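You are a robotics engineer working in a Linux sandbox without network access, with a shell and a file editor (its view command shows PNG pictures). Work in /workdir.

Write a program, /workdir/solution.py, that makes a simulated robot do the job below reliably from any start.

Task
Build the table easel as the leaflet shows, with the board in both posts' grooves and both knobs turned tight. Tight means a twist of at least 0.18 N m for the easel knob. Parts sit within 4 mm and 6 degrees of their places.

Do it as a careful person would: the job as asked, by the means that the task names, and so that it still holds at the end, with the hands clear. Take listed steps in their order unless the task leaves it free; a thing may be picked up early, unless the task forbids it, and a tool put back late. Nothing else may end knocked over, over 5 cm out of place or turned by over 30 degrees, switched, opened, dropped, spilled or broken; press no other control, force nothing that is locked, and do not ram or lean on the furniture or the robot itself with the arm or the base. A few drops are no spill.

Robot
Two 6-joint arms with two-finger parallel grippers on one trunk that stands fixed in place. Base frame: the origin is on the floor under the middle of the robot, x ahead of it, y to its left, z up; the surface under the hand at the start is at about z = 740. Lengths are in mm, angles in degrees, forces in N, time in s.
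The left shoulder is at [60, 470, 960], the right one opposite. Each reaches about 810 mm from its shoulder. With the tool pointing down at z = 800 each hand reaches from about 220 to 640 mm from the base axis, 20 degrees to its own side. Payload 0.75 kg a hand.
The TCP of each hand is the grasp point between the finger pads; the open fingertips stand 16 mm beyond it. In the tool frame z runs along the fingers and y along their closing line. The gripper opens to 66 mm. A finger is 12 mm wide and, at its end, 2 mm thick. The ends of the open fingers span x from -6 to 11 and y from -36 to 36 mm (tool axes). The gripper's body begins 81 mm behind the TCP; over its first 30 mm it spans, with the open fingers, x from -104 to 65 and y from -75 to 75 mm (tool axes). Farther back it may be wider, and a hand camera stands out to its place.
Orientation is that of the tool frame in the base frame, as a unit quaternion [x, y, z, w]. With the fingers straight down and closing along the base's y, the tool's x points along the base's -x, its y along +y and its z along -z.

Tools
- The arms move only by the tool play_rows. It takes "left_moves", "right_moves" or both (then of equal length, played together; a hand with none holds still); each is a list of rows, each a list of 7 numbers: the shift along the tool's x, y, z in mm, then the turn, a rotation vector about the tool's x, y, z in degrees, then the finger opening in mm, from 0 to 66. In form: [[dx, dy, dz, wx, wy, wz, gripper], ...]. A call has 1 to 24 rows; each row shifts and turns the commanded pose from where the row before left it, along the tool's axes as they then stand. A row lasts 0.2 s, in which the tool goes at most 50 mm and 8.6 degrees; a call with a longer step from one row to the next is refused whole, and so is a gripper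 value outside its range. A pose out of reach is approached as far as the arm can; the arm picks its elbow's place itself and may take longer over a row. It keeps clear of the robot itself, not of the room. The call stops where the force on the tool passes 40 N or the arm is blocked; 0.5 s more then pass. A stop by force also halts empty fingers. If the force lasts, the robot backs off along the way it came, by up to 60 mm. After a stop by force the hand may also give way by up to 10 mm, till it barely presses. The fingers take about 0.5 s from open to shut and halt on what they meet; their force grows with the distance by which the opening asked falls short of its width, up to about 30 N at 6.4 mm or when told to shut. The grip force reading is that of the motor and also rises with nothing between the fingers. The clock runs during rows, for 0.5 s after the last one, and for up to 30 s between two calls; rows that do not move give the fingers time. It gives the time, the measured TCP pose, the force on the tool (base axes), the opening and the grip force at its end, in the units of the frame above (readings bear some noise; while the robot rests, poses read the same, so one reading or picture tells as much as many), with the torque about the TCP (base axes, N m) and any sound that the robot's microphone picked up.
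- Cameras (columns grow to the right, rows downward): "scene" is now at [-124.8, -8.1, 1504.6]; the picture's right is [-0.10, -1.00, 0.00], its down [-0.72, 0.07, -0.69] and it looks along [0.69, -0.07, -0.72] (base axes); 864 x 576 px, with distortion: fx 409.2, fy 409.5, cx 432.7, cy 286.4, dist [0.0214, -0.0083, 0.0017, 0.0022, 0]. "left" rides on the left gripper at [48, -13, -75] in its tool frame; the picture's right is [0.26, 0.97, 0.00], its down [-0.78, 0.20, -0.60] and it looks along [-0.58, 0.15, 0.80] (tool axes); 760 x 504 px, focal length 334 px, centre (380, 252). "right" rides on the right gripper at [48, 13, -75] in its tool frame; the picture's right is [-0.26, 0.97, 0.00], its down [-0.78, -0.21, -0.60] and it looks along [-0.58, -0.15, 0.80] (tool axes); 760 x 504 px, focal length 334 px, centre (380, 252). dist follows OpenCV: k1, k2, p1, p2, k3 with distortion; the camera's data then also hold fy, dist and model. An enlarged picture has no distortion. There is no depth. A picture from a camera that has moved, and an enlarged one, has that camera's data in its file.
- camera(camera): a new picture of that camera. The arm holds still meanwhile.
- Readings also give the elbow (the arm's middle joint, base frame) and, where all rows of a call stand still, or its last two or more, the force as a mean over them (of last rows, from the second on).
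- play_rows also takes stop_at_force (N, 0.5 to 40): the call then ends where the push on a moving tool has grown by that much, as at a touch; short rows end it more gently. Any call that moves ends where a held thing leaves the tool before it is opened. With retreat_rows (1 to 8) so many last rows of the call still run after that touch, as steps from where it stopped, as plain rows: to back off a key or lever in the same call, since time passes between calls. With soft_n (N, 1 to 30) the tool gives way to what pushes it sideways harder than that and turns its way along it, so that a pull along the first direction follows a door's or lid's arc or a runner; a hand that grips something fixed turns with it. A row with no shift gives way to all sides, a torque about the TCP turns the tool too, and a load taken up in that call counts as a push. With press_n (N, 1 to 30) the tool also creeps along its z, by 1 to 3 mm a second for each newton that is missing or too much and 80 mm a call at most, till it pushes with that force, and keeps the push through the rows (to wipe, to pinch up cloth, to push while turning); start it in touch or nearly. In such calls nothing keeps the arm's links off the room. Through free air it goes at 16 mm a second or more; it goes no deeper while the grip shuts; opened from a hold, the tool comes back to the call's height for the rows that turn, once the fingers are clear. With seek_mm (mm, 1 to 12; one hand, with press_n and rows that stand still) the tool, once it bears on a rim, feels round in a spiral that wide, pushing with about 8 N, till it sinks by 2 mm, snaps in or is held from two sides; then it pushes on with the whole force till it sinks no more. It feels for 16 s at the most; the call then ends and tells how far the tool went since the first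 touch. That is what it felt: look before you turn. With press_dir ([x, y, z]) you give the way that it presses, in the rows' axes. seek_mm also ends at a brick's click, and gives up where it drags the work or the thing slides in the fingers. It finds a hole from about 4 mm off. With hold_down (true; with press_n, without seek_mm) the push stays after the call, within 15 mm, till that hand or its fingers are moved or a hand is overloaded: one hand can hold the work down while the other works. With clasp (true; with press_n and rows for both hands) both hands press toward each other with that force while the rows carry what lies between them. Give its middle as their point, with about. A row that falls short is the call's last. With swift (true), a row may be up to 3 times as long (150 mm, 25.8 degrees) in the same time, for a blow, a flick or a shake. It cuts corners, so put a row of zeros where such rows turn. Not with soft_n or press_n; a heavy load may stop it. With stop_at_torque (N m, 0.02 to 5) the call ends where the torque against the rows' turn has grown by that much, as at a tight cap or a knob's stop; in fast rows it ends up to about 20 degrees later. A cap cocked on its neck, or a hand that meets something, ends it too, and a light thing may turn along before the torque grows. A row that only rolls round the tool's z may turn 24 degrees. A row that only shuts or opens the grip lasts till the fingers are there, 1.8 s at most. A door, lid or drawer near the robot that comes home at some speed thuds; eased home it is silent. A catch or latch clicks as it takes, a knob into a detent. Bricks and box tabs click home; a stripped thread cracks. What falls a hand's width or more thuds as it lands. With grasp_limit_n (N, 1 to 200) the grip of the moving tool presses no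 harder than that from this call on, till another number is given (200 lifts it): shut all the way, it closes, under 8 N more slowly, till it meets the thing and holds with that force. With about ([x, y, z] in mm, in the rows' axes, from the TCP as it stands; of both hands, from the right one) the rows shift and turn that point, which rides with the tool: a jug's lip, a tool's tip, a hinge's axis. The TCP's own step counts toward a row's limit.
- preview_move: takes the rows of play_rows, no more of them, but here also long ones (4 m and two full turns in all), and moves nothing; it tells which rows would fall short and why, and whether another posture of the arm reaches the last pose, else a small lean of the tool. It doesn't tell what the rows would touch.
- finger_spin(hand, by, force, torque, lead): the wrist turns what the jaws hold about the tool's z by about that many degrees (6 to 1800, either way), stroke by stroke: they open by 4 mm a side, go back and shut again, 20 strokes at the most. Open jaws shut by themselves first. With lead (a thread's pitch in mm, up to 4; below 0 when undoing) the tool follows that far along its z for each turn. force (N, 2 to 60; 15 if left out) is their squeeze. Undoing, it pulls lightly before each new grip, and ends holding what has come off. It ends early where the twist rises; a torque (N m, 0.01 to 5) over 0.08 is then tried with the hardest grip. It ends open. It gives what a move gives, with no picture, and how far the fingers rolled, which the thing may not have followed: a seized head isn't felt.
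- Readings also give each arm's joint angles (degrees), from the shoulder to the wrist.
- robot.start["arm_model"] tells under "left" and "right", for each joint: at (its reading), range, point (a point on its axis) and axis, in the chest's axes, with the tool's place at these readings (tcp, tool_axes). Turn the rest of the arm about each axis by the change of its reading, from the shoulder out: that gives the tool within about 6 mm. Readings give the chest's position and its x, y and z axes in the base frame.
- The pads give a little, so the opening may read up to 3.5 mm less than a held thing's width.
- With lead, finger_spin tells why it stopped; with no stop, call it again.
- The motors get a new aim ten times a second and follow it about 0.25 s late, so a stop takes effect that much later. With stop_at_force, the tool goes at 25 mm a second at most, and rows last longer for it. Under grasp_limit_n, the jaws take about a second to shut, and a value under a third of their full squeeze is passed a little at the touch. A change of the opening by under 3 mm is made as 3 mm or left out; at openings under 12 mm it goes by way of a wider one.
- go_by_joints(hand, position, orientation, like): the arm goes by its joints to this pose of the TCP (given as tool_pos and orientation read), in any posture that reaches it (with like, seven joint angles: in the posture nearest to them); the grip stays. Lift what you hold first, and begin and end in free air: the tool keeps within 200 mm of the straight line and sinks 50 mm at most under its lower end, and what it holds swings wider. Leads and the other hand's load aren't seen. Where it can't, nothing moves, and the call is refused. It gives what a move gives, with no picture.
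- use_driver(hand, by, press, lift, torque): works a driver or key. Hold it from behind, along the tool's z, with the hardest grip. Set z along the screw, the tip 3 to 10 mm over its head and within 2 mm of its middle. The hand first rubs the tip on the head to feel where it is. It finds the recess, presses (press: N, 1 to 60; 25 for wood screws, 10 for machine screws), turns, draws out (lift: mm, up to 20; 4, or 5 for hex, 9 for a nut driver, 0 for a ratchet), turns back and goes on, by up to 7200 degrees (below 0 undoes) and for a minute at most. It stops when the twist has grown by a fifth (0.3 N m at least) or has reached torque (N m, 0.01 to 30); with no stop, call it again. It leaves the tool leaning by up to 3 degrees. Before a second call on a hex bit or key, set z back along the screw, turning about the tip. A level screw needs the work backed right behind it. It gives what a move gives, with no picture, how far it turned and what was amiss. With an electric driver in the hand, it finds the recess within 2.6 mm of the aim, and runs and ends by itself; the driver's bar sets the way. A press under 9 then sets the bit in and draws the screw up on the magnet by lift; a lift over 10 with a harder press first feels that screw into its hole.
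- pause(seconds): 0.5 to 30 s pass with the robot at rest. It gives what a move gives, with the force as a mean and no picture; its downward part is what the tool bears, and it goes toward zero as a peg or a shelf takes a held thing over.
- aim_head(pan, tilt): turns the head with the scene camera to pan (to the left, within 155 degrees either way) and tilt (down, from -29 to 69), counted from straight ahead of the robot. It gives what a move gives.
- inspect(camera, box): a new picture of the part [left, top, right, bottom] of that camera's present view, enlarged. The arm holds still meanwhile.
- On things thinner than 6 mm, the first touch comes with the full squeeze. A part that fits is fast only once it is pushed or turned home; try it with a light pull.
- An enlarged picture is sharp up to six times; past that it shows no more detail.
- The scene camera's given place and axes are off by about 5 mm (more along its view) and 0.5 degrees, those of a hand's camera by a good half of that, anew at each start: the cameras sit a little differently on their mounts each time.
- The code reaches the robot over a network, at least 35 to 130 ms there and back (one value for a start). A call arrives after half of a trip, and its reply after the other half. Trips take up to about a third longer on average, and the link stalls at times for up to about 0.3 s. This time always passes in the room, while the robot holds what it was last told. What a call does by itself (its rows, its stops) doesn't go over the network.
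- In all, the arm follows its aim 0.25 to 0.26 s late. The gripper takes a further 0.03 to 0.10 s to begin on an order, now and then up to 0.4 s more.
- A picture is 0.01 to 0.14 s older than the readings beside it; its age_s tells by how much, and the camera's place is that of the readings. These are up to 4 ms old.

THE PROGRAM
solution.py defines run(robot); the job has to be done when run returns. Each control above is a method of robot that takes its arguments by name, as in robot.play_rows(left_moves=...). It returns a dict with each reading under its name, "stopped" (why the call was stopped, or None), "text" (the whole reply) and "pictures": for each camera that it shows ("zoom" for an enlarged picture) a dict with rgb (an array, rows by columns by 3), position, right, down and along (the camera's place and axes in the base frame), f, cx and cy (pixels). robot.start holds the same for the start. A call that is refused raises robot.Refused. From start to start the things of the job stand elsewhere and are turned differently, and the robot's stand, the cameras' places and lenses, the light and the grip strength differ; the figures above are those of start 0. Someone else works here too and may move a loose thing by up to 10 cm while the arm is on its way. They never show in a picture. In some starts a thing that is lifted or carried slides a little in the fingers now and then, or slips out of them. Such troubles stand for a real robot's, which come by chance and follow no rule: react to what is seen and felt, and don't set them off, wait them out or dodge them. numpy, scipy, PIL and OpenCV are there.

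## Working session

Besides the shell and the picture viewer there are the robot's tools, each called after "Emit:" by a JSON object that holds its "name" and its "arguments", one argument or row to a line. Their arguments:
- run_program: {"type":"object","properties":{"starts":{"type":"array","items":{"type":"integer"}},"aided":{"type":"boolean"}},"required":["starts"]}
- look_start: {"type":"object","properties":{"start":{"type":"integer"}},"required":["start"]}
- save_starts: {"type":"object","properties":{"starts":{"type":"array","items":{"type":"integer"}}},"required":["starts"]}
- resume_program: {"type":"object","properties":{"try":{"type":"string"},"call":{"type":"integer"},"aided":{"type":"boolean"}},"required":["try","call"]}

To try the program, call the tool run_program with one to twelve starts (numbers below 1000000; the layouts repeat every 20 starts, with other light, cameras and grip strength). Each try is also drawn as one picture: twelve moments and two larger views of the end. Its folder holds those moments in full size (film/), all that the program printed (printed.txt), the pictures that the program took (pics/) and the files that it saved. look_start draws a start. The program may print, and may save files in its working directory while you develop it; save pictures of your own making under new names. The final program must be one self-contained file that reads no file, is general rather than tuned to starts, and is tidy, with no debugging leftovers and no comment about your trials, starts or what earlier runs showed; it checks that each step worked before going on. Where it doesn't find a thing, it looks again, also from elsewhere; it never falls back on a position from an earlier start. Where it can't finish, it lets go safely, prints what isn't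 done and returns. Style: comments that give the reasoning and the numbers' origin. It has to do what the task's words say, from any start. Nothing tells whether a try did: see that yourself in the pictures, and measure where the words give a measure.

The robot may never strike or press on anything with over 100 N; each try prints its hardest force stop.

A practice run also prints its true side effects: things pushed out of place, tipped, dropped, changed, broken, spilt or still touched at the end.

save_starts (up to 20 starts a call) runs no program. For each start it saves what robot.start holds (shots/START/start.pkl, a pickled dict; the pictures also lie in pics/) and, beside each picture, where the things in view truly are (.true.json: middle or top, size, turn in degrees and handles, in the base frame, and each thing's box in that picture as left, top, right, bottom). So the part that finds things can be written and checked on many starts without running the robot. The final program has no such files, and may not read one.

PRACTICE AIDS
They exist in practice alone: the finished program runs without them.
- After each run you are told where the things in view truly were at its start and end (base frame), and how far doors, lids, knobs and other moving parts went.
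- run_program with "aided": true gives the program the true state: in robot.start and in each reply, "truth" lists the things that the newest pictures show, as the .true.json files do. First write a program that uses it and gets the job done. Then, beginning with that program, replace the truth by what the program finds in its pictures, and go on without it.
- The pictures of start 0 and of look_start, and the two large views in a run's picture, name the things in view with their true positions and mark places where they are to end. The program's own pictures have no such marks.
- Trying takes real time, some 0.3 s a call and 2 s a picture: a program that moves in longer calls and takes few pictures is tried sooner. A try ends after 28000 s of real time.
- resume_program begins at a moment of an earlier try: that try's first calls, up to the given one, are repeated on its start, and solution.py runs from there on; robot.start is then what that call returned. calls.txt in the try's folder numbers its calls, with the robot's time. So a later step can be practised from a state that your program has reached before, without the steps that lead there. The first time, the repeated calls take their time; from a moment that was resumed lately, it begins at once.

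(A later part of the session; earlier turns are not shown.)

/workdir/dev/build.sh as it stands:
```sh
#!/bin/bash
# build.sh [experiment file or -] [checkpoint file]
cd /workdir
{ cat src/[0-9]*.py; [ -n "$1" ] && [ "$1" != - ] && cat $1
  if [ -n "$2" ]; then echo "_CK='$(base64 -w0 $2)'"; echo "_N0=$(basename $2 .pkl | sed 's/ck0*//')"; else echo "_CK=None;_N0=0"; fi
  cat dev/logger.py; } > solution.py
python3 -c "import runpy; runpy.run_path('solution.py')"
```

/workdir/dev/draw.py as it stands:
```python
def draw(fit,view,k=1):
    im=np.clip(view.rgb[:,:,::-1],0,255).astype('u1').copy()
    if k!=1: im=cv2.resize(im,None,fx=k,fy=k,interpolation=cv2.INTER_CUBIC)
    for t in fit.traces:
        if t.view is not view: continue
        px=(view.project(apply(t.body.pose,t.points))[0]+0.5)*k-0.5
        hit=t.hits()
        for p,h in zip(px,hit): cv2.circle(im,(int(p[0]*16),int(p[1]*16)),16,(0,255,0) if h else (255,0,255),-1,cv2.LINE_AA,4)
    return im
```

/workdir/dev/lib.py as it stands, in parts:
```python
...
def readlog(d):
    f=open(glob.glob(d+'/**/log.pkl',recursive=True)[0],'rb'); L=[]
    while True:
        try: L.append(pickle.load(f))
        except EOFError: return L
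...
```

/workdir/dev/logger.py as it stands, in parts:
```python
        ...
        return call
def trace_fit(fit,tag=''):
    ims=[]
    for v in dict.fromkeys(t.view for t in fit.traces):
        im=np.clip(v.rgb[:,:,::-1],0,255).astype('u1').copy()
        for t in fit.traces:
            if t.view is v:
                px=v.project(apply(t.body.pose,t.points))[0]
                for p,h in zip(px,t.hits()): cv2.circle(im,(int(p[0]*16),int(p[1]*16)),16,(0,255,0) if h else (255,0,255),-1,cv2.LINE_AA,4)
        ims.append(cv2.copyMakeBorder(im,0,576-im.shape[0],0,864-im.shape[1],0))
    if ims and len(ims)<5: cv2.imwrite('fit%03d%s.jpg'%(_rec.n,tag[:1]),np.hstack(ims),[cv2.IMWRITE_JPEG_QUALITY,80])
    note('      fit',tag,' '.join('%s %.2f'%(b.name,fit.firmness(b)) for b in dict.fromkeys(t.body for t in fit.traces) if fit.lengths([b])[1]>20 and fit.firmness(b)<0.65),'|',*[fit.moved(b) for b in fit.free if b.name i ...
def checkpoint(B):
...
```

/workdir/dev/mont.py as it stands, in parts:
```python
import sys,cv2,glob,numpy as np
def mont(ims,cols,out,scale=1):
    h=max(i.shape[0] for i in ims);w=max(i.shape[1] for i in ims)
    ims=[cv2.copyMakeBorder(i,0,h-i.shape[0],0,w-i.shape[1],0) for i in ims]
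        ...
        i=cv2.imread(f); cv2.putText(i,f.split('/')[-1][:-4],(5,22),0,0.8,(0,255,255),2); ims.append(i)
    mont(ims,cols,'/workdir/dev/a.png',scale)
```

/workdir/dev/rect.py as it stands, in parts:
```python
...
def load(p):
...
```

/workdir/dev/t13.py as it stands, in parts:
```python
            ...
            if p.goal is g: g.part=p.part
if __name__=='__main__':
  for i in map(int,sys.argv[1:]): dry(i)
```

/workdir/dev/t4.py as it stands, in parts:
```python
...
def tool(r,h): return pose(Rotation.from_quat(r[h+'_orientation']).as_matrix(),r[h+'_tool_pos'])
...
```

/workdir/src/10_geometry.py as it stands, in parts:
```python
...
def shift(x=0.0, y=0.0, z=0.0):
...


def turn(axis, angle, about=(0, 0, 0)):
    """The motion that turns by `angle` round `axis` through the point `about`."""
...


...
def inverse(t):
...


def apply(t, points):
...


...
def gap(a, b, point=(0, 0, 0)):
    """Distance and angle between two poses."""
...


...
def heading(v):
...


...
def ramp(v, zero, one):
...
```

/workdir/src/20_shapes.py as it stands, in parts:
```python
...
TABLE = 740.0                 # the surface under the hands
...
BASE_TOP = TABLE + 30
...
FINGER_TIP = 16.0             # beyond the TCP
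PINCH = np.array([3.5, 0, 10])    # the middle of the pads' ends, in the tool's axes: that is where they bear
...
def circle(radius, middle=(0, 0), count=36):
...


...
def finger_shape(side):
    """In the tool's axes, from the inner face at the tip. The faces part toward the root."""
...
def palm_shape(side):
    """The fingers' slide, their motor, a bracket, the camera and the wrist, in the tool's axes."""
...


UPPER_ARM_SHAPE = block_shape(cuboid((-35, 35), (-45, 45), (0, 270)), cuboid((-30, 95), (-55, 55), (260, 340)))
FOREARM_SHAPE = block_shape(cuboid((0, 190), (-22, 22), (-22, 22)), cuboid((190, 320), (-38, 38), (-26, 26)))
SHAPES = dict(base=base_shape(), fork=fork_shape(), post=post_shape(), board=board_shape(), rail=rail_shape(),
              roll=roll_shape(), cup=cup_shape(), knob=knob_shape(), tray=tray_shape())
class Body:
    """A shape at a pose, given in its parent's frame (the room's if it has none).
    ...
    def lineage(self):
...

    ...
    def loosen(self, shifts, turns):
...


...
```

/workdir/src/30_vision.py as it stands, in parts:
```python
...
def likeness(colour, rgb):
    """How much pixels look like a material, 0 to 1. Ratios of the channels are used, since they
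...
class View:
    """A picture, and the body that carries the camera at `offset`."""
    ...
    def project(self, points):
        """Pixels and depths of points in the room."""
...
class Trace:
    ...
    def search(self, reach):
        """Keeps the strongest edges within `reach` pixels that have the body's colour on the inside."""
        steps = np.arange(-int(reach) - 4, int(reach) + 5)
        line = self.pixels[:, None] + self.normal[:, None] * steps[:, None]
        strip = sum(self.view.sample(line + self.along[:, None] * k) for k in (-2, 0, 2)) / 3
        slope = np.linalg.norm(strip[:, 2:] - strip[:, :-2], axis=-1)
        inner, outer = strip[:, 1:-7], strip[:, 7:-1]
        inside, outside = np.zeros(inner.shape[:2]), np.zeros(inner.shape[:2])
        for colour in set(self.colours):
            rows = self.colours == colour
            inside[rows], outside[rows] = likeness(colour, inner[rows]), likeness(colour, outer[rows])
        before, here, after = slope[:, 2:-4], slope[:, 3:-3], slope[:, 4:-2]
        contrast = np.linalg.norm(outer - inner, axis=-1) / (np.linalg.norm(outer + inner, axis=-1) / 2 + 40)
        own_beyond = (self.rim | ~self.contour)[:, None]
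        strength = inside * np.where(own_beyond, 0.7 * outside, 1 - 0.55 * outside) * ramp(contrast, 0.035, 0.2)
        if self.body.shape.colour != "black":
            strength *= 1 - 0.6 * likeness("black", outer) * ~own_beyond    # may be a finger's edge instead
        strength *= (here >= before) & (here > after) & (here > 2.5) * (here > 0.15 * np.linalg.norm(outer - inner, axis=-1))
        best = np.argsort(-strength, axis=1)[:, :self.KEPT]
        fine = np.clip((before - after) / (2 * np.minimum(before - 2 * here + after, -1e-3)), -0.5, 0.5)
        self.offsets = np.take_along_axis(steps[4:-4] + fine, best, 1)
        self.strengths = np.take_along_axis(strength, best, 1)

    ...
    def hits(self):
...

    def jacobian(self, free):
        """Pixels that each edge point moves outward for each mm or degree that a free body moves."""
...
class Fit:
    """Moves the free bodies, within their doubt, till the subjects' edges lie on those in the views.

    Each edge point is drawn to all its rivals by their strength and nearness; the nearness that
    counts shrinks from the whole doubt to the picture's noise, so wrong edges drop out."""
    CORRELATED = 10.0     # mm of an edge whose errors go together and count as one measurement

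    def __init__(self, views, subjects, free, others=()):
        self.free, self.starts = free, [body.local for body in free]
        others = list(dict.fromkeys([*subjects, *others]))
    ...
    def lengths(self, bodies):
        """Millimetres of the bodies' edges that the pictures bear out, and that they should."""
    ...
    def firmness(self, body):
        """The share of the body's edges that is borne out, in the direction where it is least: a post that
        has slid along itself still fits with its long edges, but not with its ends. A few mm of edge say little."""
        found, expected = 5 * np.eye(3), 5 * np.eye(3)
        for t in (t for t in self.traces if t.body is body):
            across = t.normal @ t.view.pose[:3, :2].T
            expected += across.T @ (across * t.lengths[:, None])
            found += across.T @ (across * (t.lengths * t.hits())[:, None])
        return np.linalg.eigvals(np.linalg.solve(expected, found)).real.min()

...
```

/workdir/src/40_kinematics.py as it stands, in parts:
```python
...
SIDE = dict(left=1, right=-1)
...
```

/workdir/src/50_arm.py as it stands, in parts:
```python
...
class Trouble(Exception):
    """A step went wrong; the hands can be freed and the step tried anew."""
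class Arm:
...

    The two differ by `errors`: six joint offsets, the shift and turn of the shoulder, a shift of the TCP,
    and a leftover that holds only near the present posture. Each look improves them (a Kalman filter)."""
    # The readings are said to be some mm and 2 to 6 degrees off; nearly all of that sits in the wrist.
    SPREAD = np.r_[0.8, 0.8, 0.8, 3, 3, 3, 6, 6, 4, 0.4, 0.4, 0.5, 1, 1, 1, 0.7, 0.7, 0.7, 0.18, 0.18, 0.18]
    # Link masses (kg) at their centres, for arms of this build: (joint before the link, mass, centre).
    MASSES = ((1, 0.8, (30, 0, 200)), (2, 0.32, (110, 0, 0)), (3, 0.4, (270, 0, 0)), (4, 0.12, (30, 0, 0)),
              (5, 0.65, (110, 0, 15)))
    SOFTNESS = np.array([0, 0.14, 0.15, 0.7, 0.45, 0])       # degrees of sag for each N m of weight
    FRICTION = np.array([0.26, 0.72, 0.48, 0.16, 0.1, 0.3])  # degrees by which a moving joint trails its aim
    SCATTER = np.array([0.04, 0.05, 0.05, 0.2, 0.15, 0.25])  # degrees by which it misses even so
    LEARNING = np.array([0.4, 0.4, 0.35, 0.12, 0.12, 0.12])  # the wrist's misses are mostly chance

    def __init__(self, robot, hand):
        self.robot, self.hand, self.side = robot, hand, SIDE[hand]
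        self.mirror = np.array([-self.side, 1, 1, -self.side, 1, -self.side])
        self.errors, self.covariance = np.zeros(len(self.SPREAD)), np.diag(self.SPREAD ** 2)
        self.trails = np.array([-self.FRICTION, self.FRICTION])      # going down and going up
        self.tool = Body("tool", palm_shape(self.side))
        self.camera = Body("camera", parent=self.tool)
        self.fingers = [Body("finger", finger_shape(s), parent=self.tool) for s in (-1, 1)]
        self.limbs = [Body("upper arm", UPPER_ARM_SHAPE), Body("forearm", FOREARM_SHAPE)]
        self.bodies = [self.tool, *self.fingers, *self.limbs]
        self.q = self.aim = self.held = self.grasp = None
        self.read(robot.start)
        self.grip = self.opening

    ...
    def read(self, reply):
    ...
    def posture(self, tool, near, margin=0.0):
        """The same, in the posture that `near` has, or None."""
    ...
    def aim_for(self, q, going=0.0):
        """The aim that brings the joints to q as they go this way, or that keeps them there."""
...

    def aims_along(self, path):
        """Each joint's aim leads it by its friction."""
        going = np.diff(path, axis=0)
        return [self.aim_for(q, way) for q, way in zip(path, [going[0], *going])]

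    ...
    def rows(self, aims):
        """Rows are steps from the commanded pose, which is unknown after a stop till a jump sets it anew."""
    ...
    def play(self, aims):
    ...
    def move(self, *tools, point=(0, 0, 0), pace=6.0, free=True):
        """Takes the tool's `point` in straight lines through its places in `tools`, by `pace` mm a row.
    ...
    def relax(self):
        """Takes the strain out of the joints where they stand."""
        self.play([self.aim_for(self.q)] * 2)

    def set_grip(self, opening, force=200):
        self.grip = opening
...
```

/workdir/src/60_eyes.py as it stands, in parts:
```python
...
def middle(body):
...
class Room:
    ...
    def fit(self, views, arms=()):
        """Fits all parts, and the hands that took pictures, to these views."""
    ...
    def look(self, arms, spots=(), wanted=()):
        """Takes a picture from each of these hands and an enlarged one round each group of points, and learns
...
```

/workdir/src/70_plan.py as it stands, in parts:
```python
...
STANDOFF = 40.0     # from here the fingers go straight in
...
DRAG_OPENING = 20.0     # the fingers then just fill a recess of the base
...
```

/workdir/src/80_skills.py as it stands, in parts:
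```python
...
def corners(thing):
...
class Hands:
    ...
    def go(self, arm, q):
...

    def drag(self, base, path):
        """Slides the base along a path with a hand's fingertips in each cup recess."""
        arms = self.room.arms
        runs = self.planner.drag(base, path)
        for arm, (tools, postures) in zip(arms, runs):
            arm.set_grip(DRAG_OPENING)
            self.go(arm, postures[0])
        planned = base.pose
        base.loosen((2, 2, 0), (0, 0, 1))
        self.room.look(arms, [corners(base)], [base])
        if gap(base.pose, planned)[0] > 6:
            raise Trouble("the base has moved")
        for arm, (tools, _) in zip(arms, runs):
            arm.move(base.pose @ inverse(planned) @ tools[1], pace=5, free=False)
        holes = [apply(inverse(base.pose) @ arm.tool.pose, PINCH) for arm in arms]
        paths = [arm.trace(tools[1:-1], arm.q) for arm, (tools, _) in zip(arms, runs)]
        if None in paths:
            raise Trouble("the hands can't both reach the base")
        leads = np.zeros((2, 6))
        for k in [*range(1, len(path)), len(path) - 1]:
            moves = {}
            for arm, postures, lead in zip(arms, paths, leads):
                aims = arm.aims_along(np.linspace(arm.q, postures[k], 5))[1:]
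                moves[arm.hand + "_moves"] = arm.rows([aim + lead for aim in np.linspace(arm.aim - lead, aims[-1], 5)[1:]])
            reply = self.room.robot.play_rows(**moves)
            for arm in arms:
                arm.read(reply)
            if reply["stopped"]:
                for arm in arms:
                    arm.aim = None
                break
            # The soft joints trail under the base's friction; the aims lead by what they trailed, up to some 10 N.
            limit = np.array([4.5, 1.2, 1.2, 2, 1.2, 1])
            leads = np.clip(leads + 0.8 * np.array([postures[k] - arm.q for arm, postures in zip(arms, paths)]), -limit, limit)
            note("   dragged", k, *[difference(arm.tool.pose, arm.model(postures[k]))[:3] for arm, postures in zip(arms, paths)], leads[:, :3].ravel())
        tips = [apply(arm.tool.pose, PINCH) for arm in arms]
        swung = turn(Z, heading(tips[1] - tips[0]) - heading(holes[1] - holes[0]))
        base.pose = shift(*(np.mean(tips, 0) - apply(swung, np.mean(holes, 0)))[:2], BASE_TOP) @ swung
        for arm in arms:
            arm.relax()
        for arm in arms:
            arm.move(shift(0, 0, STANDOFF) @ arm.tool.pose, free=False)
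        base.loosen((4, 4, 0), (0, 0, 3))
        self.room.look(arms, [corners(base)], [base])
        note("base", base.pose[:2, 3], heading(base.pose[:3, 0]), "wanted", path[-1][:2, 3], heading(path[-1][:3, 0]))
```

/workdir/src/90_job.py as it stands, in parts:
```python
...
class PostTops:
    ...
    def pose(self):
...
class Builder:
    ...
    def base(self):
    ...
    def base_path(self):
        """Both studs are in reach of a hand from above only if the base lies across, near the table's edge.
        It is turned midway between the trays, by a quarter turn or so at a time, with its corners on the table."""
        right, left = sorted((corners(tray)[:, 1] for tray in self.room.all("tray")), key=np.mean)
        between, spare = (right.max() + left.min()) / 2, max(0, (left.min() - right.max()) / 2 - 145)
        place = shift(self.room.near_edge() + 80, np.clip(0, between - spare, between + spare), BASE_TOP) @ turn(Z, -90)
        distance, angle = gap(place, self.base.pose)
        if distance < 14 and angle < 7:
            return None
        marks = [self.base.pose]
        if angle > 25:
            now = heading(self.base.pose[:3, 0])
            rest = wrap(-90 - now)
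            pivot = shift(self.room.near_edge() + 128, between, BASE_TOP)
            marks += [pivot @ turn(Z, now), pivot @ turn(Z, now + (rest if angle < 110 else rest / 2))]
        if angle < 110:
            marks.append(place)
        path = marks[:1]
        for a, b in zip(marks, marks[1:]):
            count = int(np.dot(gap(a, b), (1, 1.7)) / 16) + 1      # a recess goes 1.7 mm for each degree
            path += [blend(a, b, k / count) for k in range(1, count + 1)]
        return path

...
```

```bash
cd /workdir; cat > dev/t16.py <<'E'
exec(open('/workdir/dev/lib.py').read())
for d,a,b in (('013_start8',50,68),('013_start8',85,97),('013_start12',51,61)):
    L=readlog('/workdir/runs/'+d); print(d)
    for n,(name,k,r) in enumerate(L):
        if a<=n<=b and 'left_wrist_force' in r:
            print(n,name[:6],len(k),*[str(np.round(r[h+'_tool_pos']))+str(np.round(r[h+'_wrist_force'])) for h in('left','right')])
E
python3 dev/t16.py; python3 -c "
import json
for t in json.load(open('/workdir/shots/8/pics/000_scene.true.json'))['things']: print(t)" | cut -c1-220 | head -30
```

```text
013_start8
51 play_r 1 [521. 118. 775.][-3.  3.  0.] [351.  80. 814.][ -6. -12.   0.]
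52 play_r 1 [521. 118. 775.][-3.  2.  2.] [354.  78. 777.][-1.  0.  1.]
53 play_r 2 [514. 122. 776.][13. -9. -2.] [349.  78. 777.][ 7.  8. -0.]
54 play_r 2 [503. 127. 778.][14. -6.  1.] [340.  78. 778.][ 2. -6.  7.]
55 play_r 2 [492. 134. 778.][18. -6.  3.] [330.  81. 779.][7. 2. 9.]
56 play_r 2 [480. 137. 778.][18. -2.  6.] [316.  84. 780.][  4. -10.  11.]
57 play_r 2 [464. 136. 778.][18. -1. 10.] [300.  90. 781.][12.  2. 14.]
58 play_r 2 [440. 134. 778.][16. -1. 10.] [275.  88. 781.][11. 11.  5.]
59 play_r 2 [424. 136. 778.][13. -7.  8.] [264.  76. 780.][ 8. 18.  4.]
60 play_r 2 [410. 139. 778.][ 11. -12.   8.] [258.  64. 780.][ 4. 22.  4.]
61 play_r 2 [402. 150. 779.][ 11. -14.   8.] [266.  49. 783.][-3. 18.  9.]
62 play_r 2 [392. 156. 779.][ 14. -13.   8.] [276.  36. 784.][-4. 21.  9.]
63 play_r 2 [384. 161. 781.][11. -7.  9.] [282.  22. 785.][-7. 21. 10.]
64 play_r 2 [379. 160. 781.][17. -5. 24.] [290.  11. 784.][-6. 25. 10.]
65 play_r 2 [375. 158. 782.][-3.  2.  2.] [292.   9. 784.][-2. -4.  1.]
66 go_by_ 4 [375. 159. 782.][ 0. -0.  0.] [292.   8. 784.][ 0. -2.  0.]
67 play_r 1 [375. 159. 782.][1. 0. 0.] [292.   8. 784.][-1. -1.  0.]
68 go_by_ 4 [375. 159. 782.][-0.  1. -0.] [292.   8. 784.][-2. -2. -1.]
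013_start8
85 play_r 1 [383. 158. 771.][-3.  3. -2.] [287.  13. 813.][-3. -8.  2.]
86 play_r 1 [384. 157. 771.][ 3. -4. -2.] [287.  14. 776.][-1.  0.  0.]
87 play_r 2 [386. 159. 771.][-4.  1. -0.] [294.  17. 774.][ -6. -12.   4.]
88 play_r 2 [382. 163. 774.][ 9. -8. -4.] [293.  13. 775.][ 2. 14. -5.]
89 play_r 2 [371. 160. 778.][10. -8. -1.] [298.   3. 779.][-1. 14. -1.]
90 play_r 2 [361. 156. 780.][13. -6.  7.] [305.  -5. 782.][-5. 14.  4.]
91 play_r 2 [360. 155. 780.][17.  3. 20.] [305.  -6. 782.][-19.   5.  17.]
92 play_r 2 [347. 147. 780.][23.  5. 20.] [308. -22. 782.][-9. 16.  9.]
93 play_r 2 [327. 138. 780.][21.  7. 24.] [311. -39. 782.][-5. 14.  9.]
94 play_r 2 [324. 135. 779.][ 2. -2. -0.] [309. -43. 783.][-4. -8.  2.]
95 go_by_ 4 [324. 134. 779.][ 2. -2.  0.] [310. -42. 783.][-2. -3.  1.]
96 play_r 1 [324. 134. 779.][-1. -0.  0.] [310. -42. 783.][-1. -3.  2.]
97 go_by_ 4 [324. 134. 779.][ 0. -0. -0.] [310. -42. 783.][ 2.  1. -1.]
013_start12
51 play_r 1 [414. 137. 774.][-3.  5. -0.] [420. -34. 813.][-6. -8.  1.]
52 play_r 1 [415. 137. 774.][0. 0. 0.] [421. -36. 776.][0. 1. 0.]
53 play_r 2 [409. 137. 774.][10. -7. -4.] [415. -39. 778.][11. 11. -2.]
54 play_r 2 [399. 133. 778.][10. -4. -2.] [402. -44. 781.][11. 10.  3.]
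55 play_r 2 [390. 130. 779.][10. -4.  3.] [391. -47. 782.][12. 10.  5.]
56 play_r 2 [385. 128. 780.][12. -1. 10.] [380. -48. 783.][16. 11.  6.]
57 play_r 2 [369. 122. 780.][13.  0. 11.] [365. -53. 784.][14.  7. 12.]
58 play_r 2 [358. 119. 780.][11.  4. 14.] [351. -56. 786.][15.  9. 12.]
59 play_r 2 [358. 119. 780.][10.  8. 21.] [351. -55. 785.][11. -1. 26.]
{'name': 'easel base', 'centre': [453.0, 44.0, 755.0], 'size': [250.0, 172.0, 30.0], 'yaw': -168.0, 'tilt': 0, 'foot_top_z': [740.0, 770.0], 'box': [421, 185, 496, 270]}
{'name': 'roll fork', 'centre': [346.0, 347.0, 750.0], 'size': [34.0, 68.0, 12.0], 'yaw': -81.0, 'tilt': 0, 'foot_top_z': [744.0, 756.0], 'box': [323, 233, 341, 257]}
{'name': 'grooved post', 'centre': [479.0, -163.0, 755.0], 'size': [22.0, 22.0, 202.0], 'yaw': -61.0, 'tilt': 90, 'foot_top_z': [744.0, 766.0], 'box': [528, 201, 544, 262]}
{'name': 'water cup', 'centre': [331.0, 479.0, 771.0], 'size': [44.0, 44.0, 54.0], 'yaw': -85.0, 'tilt': 0, 'foot_top_z': [744.0, 798.0], 'box': [264, 225, 290, 252]}
{'name': 'roll fork', 'centre': [353.0, 279.0, 750.0], 'size': [34.0, 68.0, 12.0], 'yaw': -88.0, 'tilt': 0, 'foot_top_z': [744.0, 756.0], 'box': [349, 235, 368, 260]}
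{'name': 'grooved post', 'centre': [476.0, -217.0, 755.0], 'size': [22.0, 22.0, 202.0], 'yaw': -61.0, 'tilt': 90, 'foot_top_z': [744.0, 766.0], 'box': [551, 201, 565, 265]}
{'name': 'water cup', 'centre': [337.0, 407.0, 771.0], 'size': [44.0, 44.0, 54.0], 'yaw': -85.0, 'tilt': 0, 'foot_top_z': [744.0, 798.0], 'box': [293, 226, 318, 253]}
{'name': 'easel board', 'centre': [494.0, 393.0, 758.0], 'size': [189.0, 156.0, 4.0], 'yaw': -85.0, 'tilt': 0, 'foot_top_z': [756.0, 760.0], 'box': [289, 175, 370, 222]}
{'name': 'easel rail', 'centre': [476.0, -289.0, 750.0], 'size': [232.0, 24.0, 12.0], 'yaw': 168.0, 'tilt': 0, 'foot_top_z': [744.0, 756.0], 'box': [573, 201, 598, 273]}
{'name': 'paper roll', 'centre': [463.0, -353.0, 767.0], 'size': [212.0, 42.0, 42.0], 'yaw': -3.0, 'tilt': 0, 'foot_top_z': [746.0, 788.0], 'box': [605, 205, 627, 275]}
{'name': 'easel knob', 'centre': [325.0, -189.0, 754.0], 'size': [33.0, 33.0, 21.0], 'yaw': 87.0, 'tilt': 0, 'foot_top_z': [744.0, 765.0], 'box': [539, 272, 555, 286]}
{'name': 'easel knob', 'centre': [316.0, -321.0, 754.0], 'size': [33.0, 33.0, 21.0], 'yaw': -36.0, 'tilt': 0, 'foot_top_z': [744.0, 765.0], 'box': [597, 282, 614, 297]}
{'name': 'easel tray', 'centre': [434.0, 388.0, 748.0], 'size': [280.0, 330.0, 16.0], 'yaw': -85.0, 'tilt': 0, 'foot_top_z': [740.0, 756.0], 'box': [258, 170, 387, 274]}
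{'name': 'easel tray', 'centre': [443.0, -266.0, 752.0], 'size': [280.0, 330.0, 25.0], 'yaw': -93.0, 'tilt': 0, 'foot_top_z': [740.0, 765.0], 'box': [515, 190, 640, 314]}
{'name': 'leaflet', 'centre': [764.0, 68.0, 873.0], 'size': [420.0, 193.0, 265.0], 'yaw': -94.0, 'tilt': 0, 'foot_top_z': [740.0, 1005.0], 'box': [386, 34, 558, 171]}
```

View /workdir/runs/013_start8/film.png

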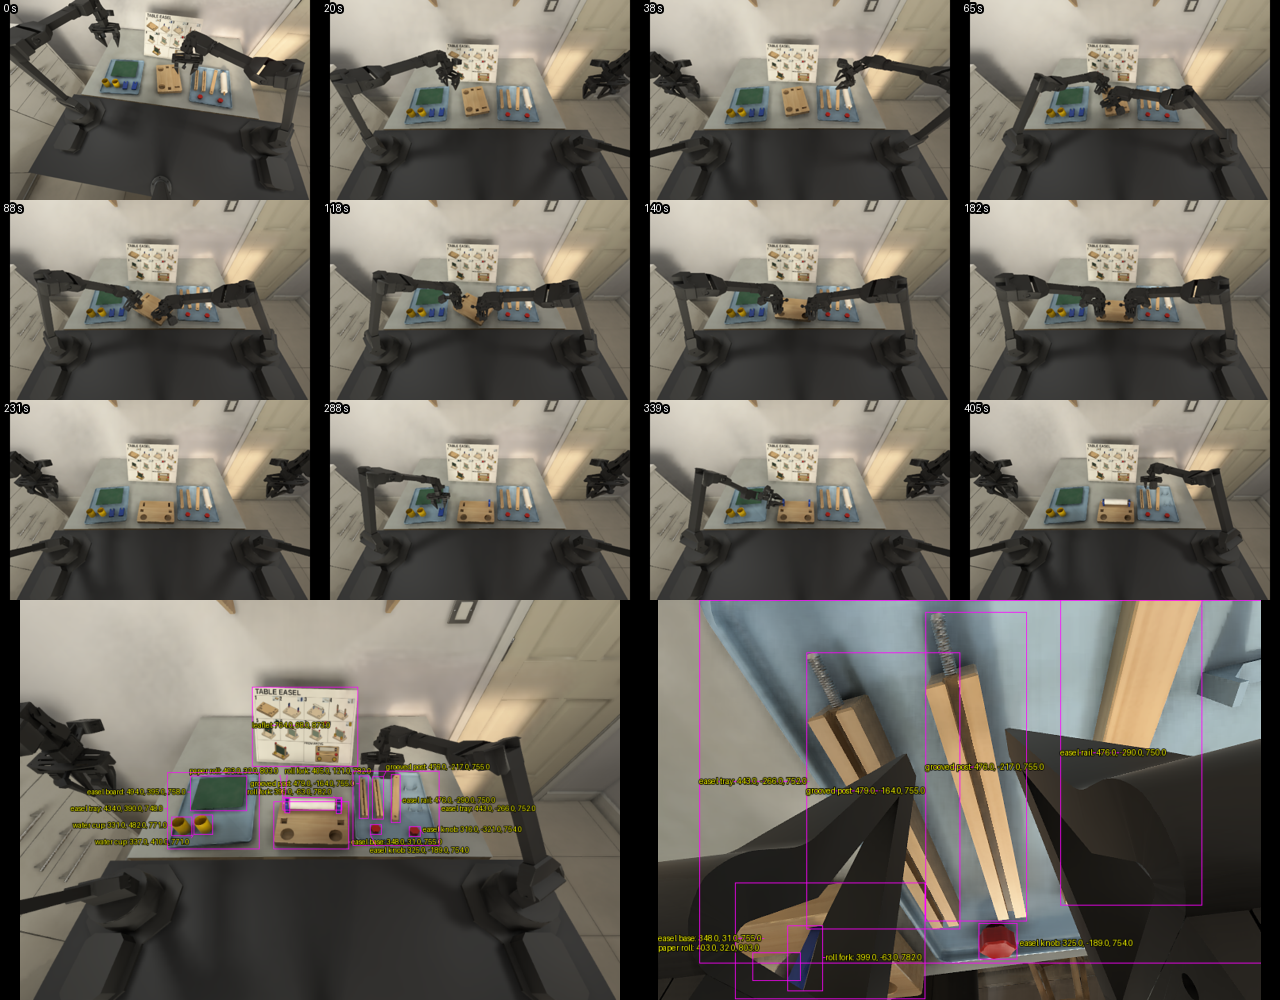

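```bash
cd /workdir; python3 - <<'E'
import re
p='src/50_arm.py'; s=open(p).read()
s=s.replace("""    SOFTNESS = np.array([0, 0.14, 0.15, 0.7, 0.45, 0])       # degrees of sag for each N m of weight
""","""    SOFTNESS = np.array([0.7, 0.14, 0.15, 0.7, 0.45, 0])     # degrees that a joint gives for each N m
""")
s=s.replace("""    def aims_along(self, path):""","""    def lead(self, q, force):
        \"\"\"How far the aims must lie beyond q for the tool to push with this force.\"\"\"
        return self.SOFTNESS * np.degrees(force @ jacobian(self.side, q)[:3]) / 1000

    def aims_along(self, path):""")
s=s.replace("""        self.play([self.aim_for(self.q)] * 2)

    def set_grip""","""        rest = self.aim_for(self.q)
        self.play(np.linspace(rest if self.aim is None else self.aim, rest, 5)[1:])

    def set_grip""")
open(p,'w').write(s)

p='src/80_skills.py'; s=open(p).read()
i=s.index("    def drag(self, base, path):")
s=s[:i]+'''    def drag(self, base, path):
        """Slides the base along a path with a hand's fingertips in each cup recess."""
        arms = self.room.arms
        runs = self.planner.drag(base, path)
        for arm, (_, postures) in zip(arms, runs):
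            arm.set_grip(DRAG_OPENING)
            self.go(arm, postures[0])
        base.loosen((2, 2, 0), (0, 0, 1))
        self.room.look(arms, [corners(base)], [base])
        if gap(base.pose, path[0])[0] > 6:
            raise Trouble("the base has moved")
        for arm, (tools, _) in zip(arms, runs):
            arm.move(base.pose @ inverse(path[0]) @ tools[1], pace=5, free=False)
        try:
            self.pull(base, path, [tools[1:-1] for tools, _ in runs])
        finally:
            for arm in arms:
                arm.relax()
            for arm in arms:
                arm.move(shift(0, 0, STANDOFF) @ arm.tool.pose, free=False)
        note("base", base.pose[:2, 3], heading(base.pose[:3, 0]), "wanted", path[-1][:2, 3], heading(path[-1][:3, 0]))

    def pull(self, base, path, runs):
        """The fingers have play in the recesses, so each step goes by where the camera sees the base. The soft
        joints trail under its friction: each hand adds a level force that grows with what it trailed, up to 12 N."""
        arms, tip = self.room.arms, (PINCH[0], 0, FINGER_TIP)
        recesses = np.array([apply(inverse(path[0]) @ tools[0], tip) for tools in runs])
        heights = [apply(arm.tool.pose, tip)[2] for arm in arms]
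        forces, k = np.zeros((2, 3)), 0
        for _ in range(2 * len(path) + 3):
            seen = apply(base.pose, recesses)
            lag = np.linalg.norm(apply(path[k], recesses) - seen, axis=1).max()
            if k == len(path) - 1 and lag < 6:
                return
            k = min(k + (lag < 20), len(path) - 1)
            steps = (apply(path[k], recesses) - seen) * (1, 1, 0)
            steps *= min(1, 20 / np.linalg.norm(steps, axis=1).max())
            before, moves = np.array([apply(arm.tool.pose, tip) for arm in arms]), {}
            for arm, tools, spot, height, force in zip(arms, runs, before + steps, heights, forces):
                q = arm.posture(pose(tools[k][:3, :3], (*spot[:2], height)) @ shift(*-np.array(tip)), arm.q)
                if q is None:
                    raise Trouble("the hands can't both reach the base")
                aim = arm.aim_for(q, q - arm.q) + arm.lead(q, force)
                moves[arm.hand + "_moves"] = arm.rows(np.linspace(arm.aim, aim, 7)[1:])
            reply = self.room.robot.play_rows(**moves)
            for arm in arms:
                arm.read(reply)
                arm.aim = None if reply["stopped"] else arm.aim
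            made = (np.array([apply(arm.tool.pose, tip) for arm in arms]) - before) * (1, 1, 0)
            forces = 0.9 * forces + 0.3 * (steps - made)
            forces /= np.maximum(1, np.linalg.norm(forces, axis=1, keepdims=True) / 12)
            moved = seen + 0.7 * made
            swung = turn(Z, heading(moved[1] - moved[0]) - heading(recesses[1] - recesses[0]))
            base.pose = shift(*(moved.mean(0) - apply(swung, recesses.mean(0)))[:2], BASE_TOP) @ swung
            base.loosen((5, 5, 0), (0, 0, 3))
            self.room.look([], [corners(base)], [base])
            note("   dragged", k, round(lag), made[:, :2].ravel().round(), forces[:, :2].ravel().round(1), np.round([apply(a.tool.pose, tip)[2] - TABLE for a in arms]), *[np.round(reply[h + "_wrist_force"]) for h in SIDE])
            if reply["stopped"]:
                return
'''
open(p,'w').write(s)

p='src/30_vision.py'; s=open(p).read()
old=s[s.index("        strength = inside * np.where(own_beyond"):s.index("        strength *= (here >= before)")]
new='''        strength = inside * np.where(own_beyond, 0.7 * outside, 1 - 0.55 * outside)
        if self.body.shape.colour != "black":
            strength *= 1 - 0.6 * likeness("black", outer) * ~own_beyond    # may be a finger's edge instead
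            strength = np.maximum(strength, 0.16)       # glare and deep shade take the colour away
        strength *= ramp(contrast, 0.035, 0.2)
'''
s=s.replace(old,new)
s=s.replace('''"""Keeps the strongest edges within `reach` pixels that have the body's colour on the inside."""''','''"""Keeps the strongest edges within `reach` pixels; those with the body's colour on the inside count most."""''')
s=s.replace("""            expected += across.T @ (across * t.lengths[:, None])
""","""            expected += across.T @ (across * (t.lengths * np.maximum(t.contour, 0.3 + 0.7 * t.hits()))[:, None])
""")
s=s.replace("""but not with its ends. A few mm of edge say little.\"\"\"""","""but not with its ends. A few mm of edge say little,
        and so does a missing crease, which shows only where the light falls differently on its two faces.\"\"\"""")
open(p,'w').write(s)

p='dev/logger.py'; s=open(p).read()
old=s[s.index("def trace_fit("):s.index("    note('      fit',tag")]
new='''_vi=View.__init__; _fi=Fit.__init__
def _v(s,picture,carrier,offset=np.eye(4),balance=(1,1,1)):
    _vi(s,picture,carrier,offset,balance); s._d=(int(np.asarray(picture['rgb'])[::8,::8].sum()),{a:b for a,b in picture.items() if a!='rgb'},offset,balance)
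def _f(s,views,subjects,free,others=()):
    s._d=(list(views),list(subjects),list(others),[b.doubt for b in free]); _fi(s,views,subjects,free,others)
View.__init__=_v; Fit.__init__=_f; _ff=None
def trace_fit(fit,tag=''):
    global _ff
    _ff=_ff or open('fits.pkl','wb'); views,subjects,others,doubts=fit._d
    B=list(dict.fromkeys(x for b in subjects+others+fit.free+[v.carrier for v in views] for x in b.lineage())); ix=lambda l:[B.index(b) for b in l]
    _pk.dump(dict(n=_rec.n,tag=tag,views=[(*v._d,B.index(v.carrier)) for v in views],subjects=ix(subjects),others=ix(others),free=ix(fit.free),doubts=doubts,starts=fit.starts,
        bodies=[(b.name,float(b.shape.middle[1] if b.name=='finger' else -b.shape.solids[3].middle[1]) if b.name in('finger','tool') else 0,b.local,B.index(b.parent) if b.parent else None,b.pivot) for b in B]),_ff); _ff.flush()
'''
s=s.replace(old,new)
open(p,'w').write(s)

p='src/90_job.py'; s=open(p).read()
s=s.replace("if distance < 14 and angle < 7:","if distance < 22 and angle < 8:")
open(p,'w').write(s)
E
cat > dev/fits.py <<'E'
"""fits.py RUN_DIR n [n ...] : redraws recorded fits into dev/a.png"""
exec(open('/workdir/dev/lib.py').read())
note=lambda *a:None
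def records(d):
    f=open(f'/workdir/runs/{d}/fits.pkl','rb'); L=[]
    while True:
        try: L.append(pickle.load(f))
        except Exception: return L
_maps={}
def picmap(d):
    if d not in _maps:
        c=f'/workdir/runs/{d}/map.pkl'
        if not os.path.exists(c): pickle.dump({int(cv2.imread(p)[::8,::8].sum()):p for p in glob.glob(f'/workdir/runs/{d}/pics/*.png')},open(c,'wb'))
        _maps[d]=pickle.load(open(c,'rb'))
    return _maps[d]
_S={('finger',s):finger_shape(s) for s in(-1,1)}|{('tool',s):palm_shape(s) for s in(-1,1)}
def scene(d,r,start=False):
    B=[Body(n,_S.get((n,np.sign(s))) or {**SHAPES,'upper arm':UPPER_ARM_SHAPE,'forearm':FOREARM_SHAPE}.get(n),l) for n,s,l,p,pv in r['bodies']]
    for b,(n,s,l,p,pv) in zip(B,r['bodies']): b.parent=None if p is None else B[p]; b.pivot=pv
    for k,dbt,st in zip(r['free'],r['doubts'],r['starts']):
        if start: B[k].local=st; B[k].doubt=dbt
    V=[View({**pic,'rgb':cv2.imread(picmap(d)[cs])[:,:,::-1]},B[c],off,bal) for cs,pic,off,bal,c in r['views']]
    return V,*[[B[k] for k in r[key]] for key in('subjects','free','others')]
def paint(fit,views,label=''):
    ims=[]
    for v in views:
        im=np.clip(v.rgb[:,:,::-1],0,255).astype('u1').copy()
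        for t in fit.traces:
            if t.view is v:
                for p,h in zip(v.project(apply(t.body.pose,t.points))[0],t.hits()): cv2.circle(im,(int(p[0]*16),int(p[1]*16)),16,(0,255,0) if h else (255,0,255),-1,cv2.LINE_AA,4)
        cv2.putText(im,label,(5,22),0,0.8,(0,255,255),2); ims.append(im)
    return ims
if __name__=='__main__':
    d=sys.argv[1]; R=records(d); ims=[]
    for n in sys.argv[2:]:
        r=[r for r in R if r['n']<=int(n.rstrip('as')) and (r['tag']!='')==('a' in n)][-1]; V,*rest=scene(d,r,'s' in n); fit=Fit(V,*rest); ims+=paint(fit,V,str(r['n']))
        print(r['n'],' '.join('%s %.2f'%(b.name,fit.firmness(b)) for b in dict.fromkeys(t.body for t in fit.traces)))
    mont(ims,2,'/workdir/dev/a.png',1 if len(ims)<5 else 0.8)
E
dev/build.sh
```

```text
(no output)
```

Emit:
{"name": "run_program", "arguments": {
  "starts": [0,1,8,12]
}}

```text
start 0: the program ran to its end; ended at 623 s after 416 calls; force stops 0; side effects: none; picture: runs/014_start0/film.png
truly, at the start (base frame, mm): easel base middle [418.0, -96.0, 755.0], turned -93.0 degrees; roll fork middle [348.0, 205.0, 750.0], turned -91.0 degrees; grooved post middle [462.0, -314.0, 755.0], turned -51.0 degrees; water cup middle [355.0, 338.0, 771.0], turned -95.0 degrees; roll fork middle [342.0, 137.0, 750.0], turned -98.0 degrees; grooved post middle [462.0, -368.0, 755.0], turned -51.0 degrees; water cup middle [349.0, 266.0, 771.0], turned -95.0 degrees; easel board middle [501.0, 225.0, 758.0], turned -95.0 degrees; easel rail middle [462.0, -426.0, 750.0], turned 1.0 degrees; paper roll middle [458.0, -504.0, 767.0], turned 1.0 degrees; easel knob middle [309.0, -349.0, 754.0], turned 91.0 degrees; easel knob middle [310.0, -429.0, 754.0],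 turned 91.0 degrees; easel tray middle [441.0, 230.0, 748.0], turned -95.0 degrees; easel tray middle [432.0, -418.0, 752.0], turned -89.0 degrees; leaflet middle [758.0, -142.0, 873.0], turned -85.0 degrees
truly, at the end (base frame, mm): easel base middle [349.0, -66.0, 755.0], turned -89.0 degrees; roll fork middle [404.0, -157.0, 782.0], turned -179.0 degrees; grooved post middle [348.0, 34.0, 849.0], turned -89.0 degrees; water cup middle [355.0, 338.0, 771.0], turned -95.0 degrees; roll fork middle [402.0, 27.0, 782.0], turned -179.0 degrees; grooved post middle [350.0, -166.0, 849.0], turned 91.0 degrees; water cup middle [349.0, 266.0, 771.0], turned -95.0 degrees; easel board middle [519.0, 227.0, 758.0], turned -95.0 degrees; easel rail middle [462.0, -426.0, 750.0], turned 1.0 degrees; paper roll middle [403.0, -66.0, 803.0], turned -89.0 degrees; easel knob middle [309.0, -349.0, 754.0], turned 91.0 degrees; easel knob middle [310.0, -429.0, 754.0], turned 91.0 degrees; easel tray middle [441.0, 231.0, 748.0], turned -95.0 degrees; easel tray middle [432.0, -418.0, 752.0], turned -89.0 degrees; leaflet middle [758.0, -142.0, 873.0], turned -85.0 degrees
CRASH Trouble("the fingers didn't close on the board")
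calls 412 wall 734 s

start 1: the program ran to its end; ended at 397 s after 303 calls; force stops 0; side effects: easel post1 is still touched; picture: runs/014_start1/film.png
truly, at the start (base frame, mm): easel base middle [453.0, -17.0, 755.0], turned 5.0 degrees; roll fork middle [362.0, 266.0, 750.0], turned -77.0 degrees; grooved post middle [471.0, -206.0, 755.0], turned -59.0 degrees; water cup middle [338.0, 397.0, 771.0], turned -81.0 degrees; roll fork middle [372.0, 199.0, 750.0], turned -84.0 degrees; grooved post middle [471.0, -260.0, 755.0], turned -59.0 degrees; water cup middle [349.0, 325.0, 771.0], turned -81.0 degrees; easel board middle [506.0, 321.0, 758.0], turned -81.0 degrees; easel rail middle [470.0, -318.0, 750.0], turned 0.0 degrees; paper roll middle [465.0, -396.0, 767.0], turned 0.0 degrees; easel knob middle [318.0, -240.0, 754.0], turned 90.0 degrees; easel knob middle [303.0, -400.0, 754.0], turned 38.0 degrees; easel tray middle [447.0, 312.0, 748.0], turned -81.0 degrees; easel tray middle [440.0, -310.0, 752.0], turned -90.0 degrees
truly, at the end (base frame, mm): easel base middle [343.0, 0.0, 755.0], turned -94.0 degrees; roll fork middle [391.0, -95.0, 782.0], turned 176.0 degrees; grooved post middle [471.0, -206.0, 755.0], turned 87.0 degrees; water cup middle [338.0, 396.0, 771.0], turned -81.0 degrees; roll fork middle [403.0, 89.0, 782.0], turned 176.0 degrees; grooved post middle [352.0, 102.0, 871.0], turned -96.0 degrees; water cup middle [349.0, 325.0, 771.0], turned -81.0 degrees; easel board middle [506.0, 321.0, 758.0], turned -81.0 degrees; easel rail middle [470.0, -318.0, 750.0], turned 0.0 degrees; paper roll middle [398.0, -2.0, 803.0], turned -94.0 degrees; easel knob middle [318.0, -240.0, 754.0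], turned 90.0 degrees; easel knob middle [303.0, -400.0, 754.0], turned 38.0 degrees; easel tray middle [447.0, 312.0, 748.0], turned -81.0 degrees; leaflet middle [773.0, 1.0, 873.0], turned -84.0 degrees; easel tray middle [440.0, -310.0, 752.0], turned -90.0 degrees
CRASH Trouble("the post doesn't go in")
calls 298 wall 485 s

start 8: the program ran to its end; ended at 609 s after 440 calls; force stops 0; side effects: none; picture: runs/014_start8/film.png
truly, at the start (base frame, mm): easel base middle [453.0, 44.0, 755.0], turned -168.0 degrees; roll fork middle [346.0, 347.0, 750.0], turned -81.0 degrees; grooved post middle [479.0, -163.0, 755.0], turned -61.0 degrees; water cup middle [331.0, 479.0, 771.0], turned -85.0 degrees; roll fork middle [353.0, 279.0, 750.0], turned -88.0 degrees; grooved post middle [476.0, -217.0, 755.0], turned -61.0 degrees; water cup middle [337.0, 407.0, 771.0], turned -85.0 degrees; easel board middle [494.0, 393.0, 758.0], turned -85.0 degrees; easel rail middle [476.0, -289.0, 750.0], turned 168.0 degrees; paper roll middle [463.0, -353.0, 767.0], turned -3.0 degrees; easel knob middle [325.0, -189.0, 754.0], turned 87.0 degrees; easel knob middle [316.0, -321.0, 754.0], turned -36.0 degrees; easel tray middle [434.0, 388.0, 748.0], turned -85.0 degrees; easel tray middle [443.0, -266.0, 752.0], turned -93.0 degrees; leaflet middle [764.0, 68.0, 873.0], turned -94.0 degrees
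truly, at the end (base frame, mm): easel base middle [342.0, 27.0, 755.0], turned -91.0 degrees; roll fork middle [394.0, -66.0, 782.0], turned 179.0 degrees; grooved post middle [340.0, -73.0, 849.0], turned 89.0 degrees; water cup middle [331.0, 479.0, 771.0], turned -85.0 degrees; roll fork middle [398.0, 118.0, 782.0], turned 179.0 degrees; grooved post middle [344.0, 127.0, 849.0], turned -91.0 degrees; water cup middle [337.0, 407.0, 771.0], turned -85.0 degrees; easel board middle [514.0, 398.0, 758.0], turned -85.0 degrees; easel rail middle [476.0, -289.0, 750.0], turned 168.0 degrees; paper roll middle [397.0, 26.0, 803.0], turned 89.0 degrees; easel knob middle [325.0, -189.0, 754.0], turned 87.0 degrees; easel knob middle [316.0, -321.0, 754.0], turned -36.0 degrees; easel tray middle [434.0, 388.0, 748.0], turned -85.0 degrees; leaflet middle [764.0, 68.0, 873.0], turned -94.0 degrees; easel tray middle [443.0, -266.0, 752.0], turned -93.0 degrees
CRASH Trouble("the fingers didn't close on the board")
calls 434 wall 822 s

start 12: the program ran to its end; ended at 193 s after 149 calls; force stops 0; side effects: easel fork1 is still touched; picture: runs/014_start12/film.png
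truly, at the start (base frame, mm): easel base middle [473.0, 50.0, 755.0], turned -87.0 degrees; roll fork middle [420.0, 351.0, 750.0], turned -82.0 degrees; grooved post middle [521.0, -156.0, 755.0], turned -55.0 degrees; water cup middle [408.0, 483.0, 771.0], turned -86.0 degrees; roll fork middle [425.0, 283.0, 750.0], turned -89.0 degrees; grooved post middle [521.0, -210.0, 755.0], turned -55.0 degrees; water cup middle [413.0, 411.0, 771.0], turned -86.0 degrees; easel board middle [569.0, 393.0, 758.0], turned -86.0 degrees; easel rail middle [520.0, -268.0, 750.0], turned 0.0 degrees; paper roll middle [515.0, -346.0, 767.0], turned 0.0 degrees; easel knob middle [368.0, -190.0, 754.0], turned 90.0 degrees; easel knob middle [353.0, -294.0, 754.0], turned 52.0 degrees; easel tray middle [509.0, 389.0, 748.0], turned -86.0 degrees; easel tray middle [490.0, -260.0, 752.0], turned -90.0 degrees
truly, at the end (base frame, mm): easel base middle [408.0, 26.0, 755.0], turned -91.0 degrees; roll fork middle [461.0, -67.0, 782.0], turned 179.0 degrees; grooved post middle [521.0, -156.0, 755.0], turned -55.0 degrees; water cup middle [408.0, 483.0, 771.0], turned -86.0 degrees; roll fork middle [425.0, 284.0, 780.0], turned -89.0 degrees; grooved post middle [521.0, -210.0, 755.0], turned -55.0 degrees; water cup middle [413.0, 411.0, 771.0], turned -86.0 degrees; easel board middle [569.0, 393.0, 758.0], turned -86.0 degrees; easel rail middle [520.0, -268.0, 750.0], turned 0.0 degrees; paper roll middle [515.0, -346.0, 767.0], turned 0.0 degrees; easel knob middle [368.0, -190.0, 754.0], turned 90.0 degrees; easel knob middle [353.0, -294.0, 754.0], turned 52.0 degrees; easel tray middle [509.0, 389.0, 748.0], turned -86.0 degrees
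CRASH Trouble("the left hand can't bring the fork there as it holds it")
calls 148 wall 237 s
```

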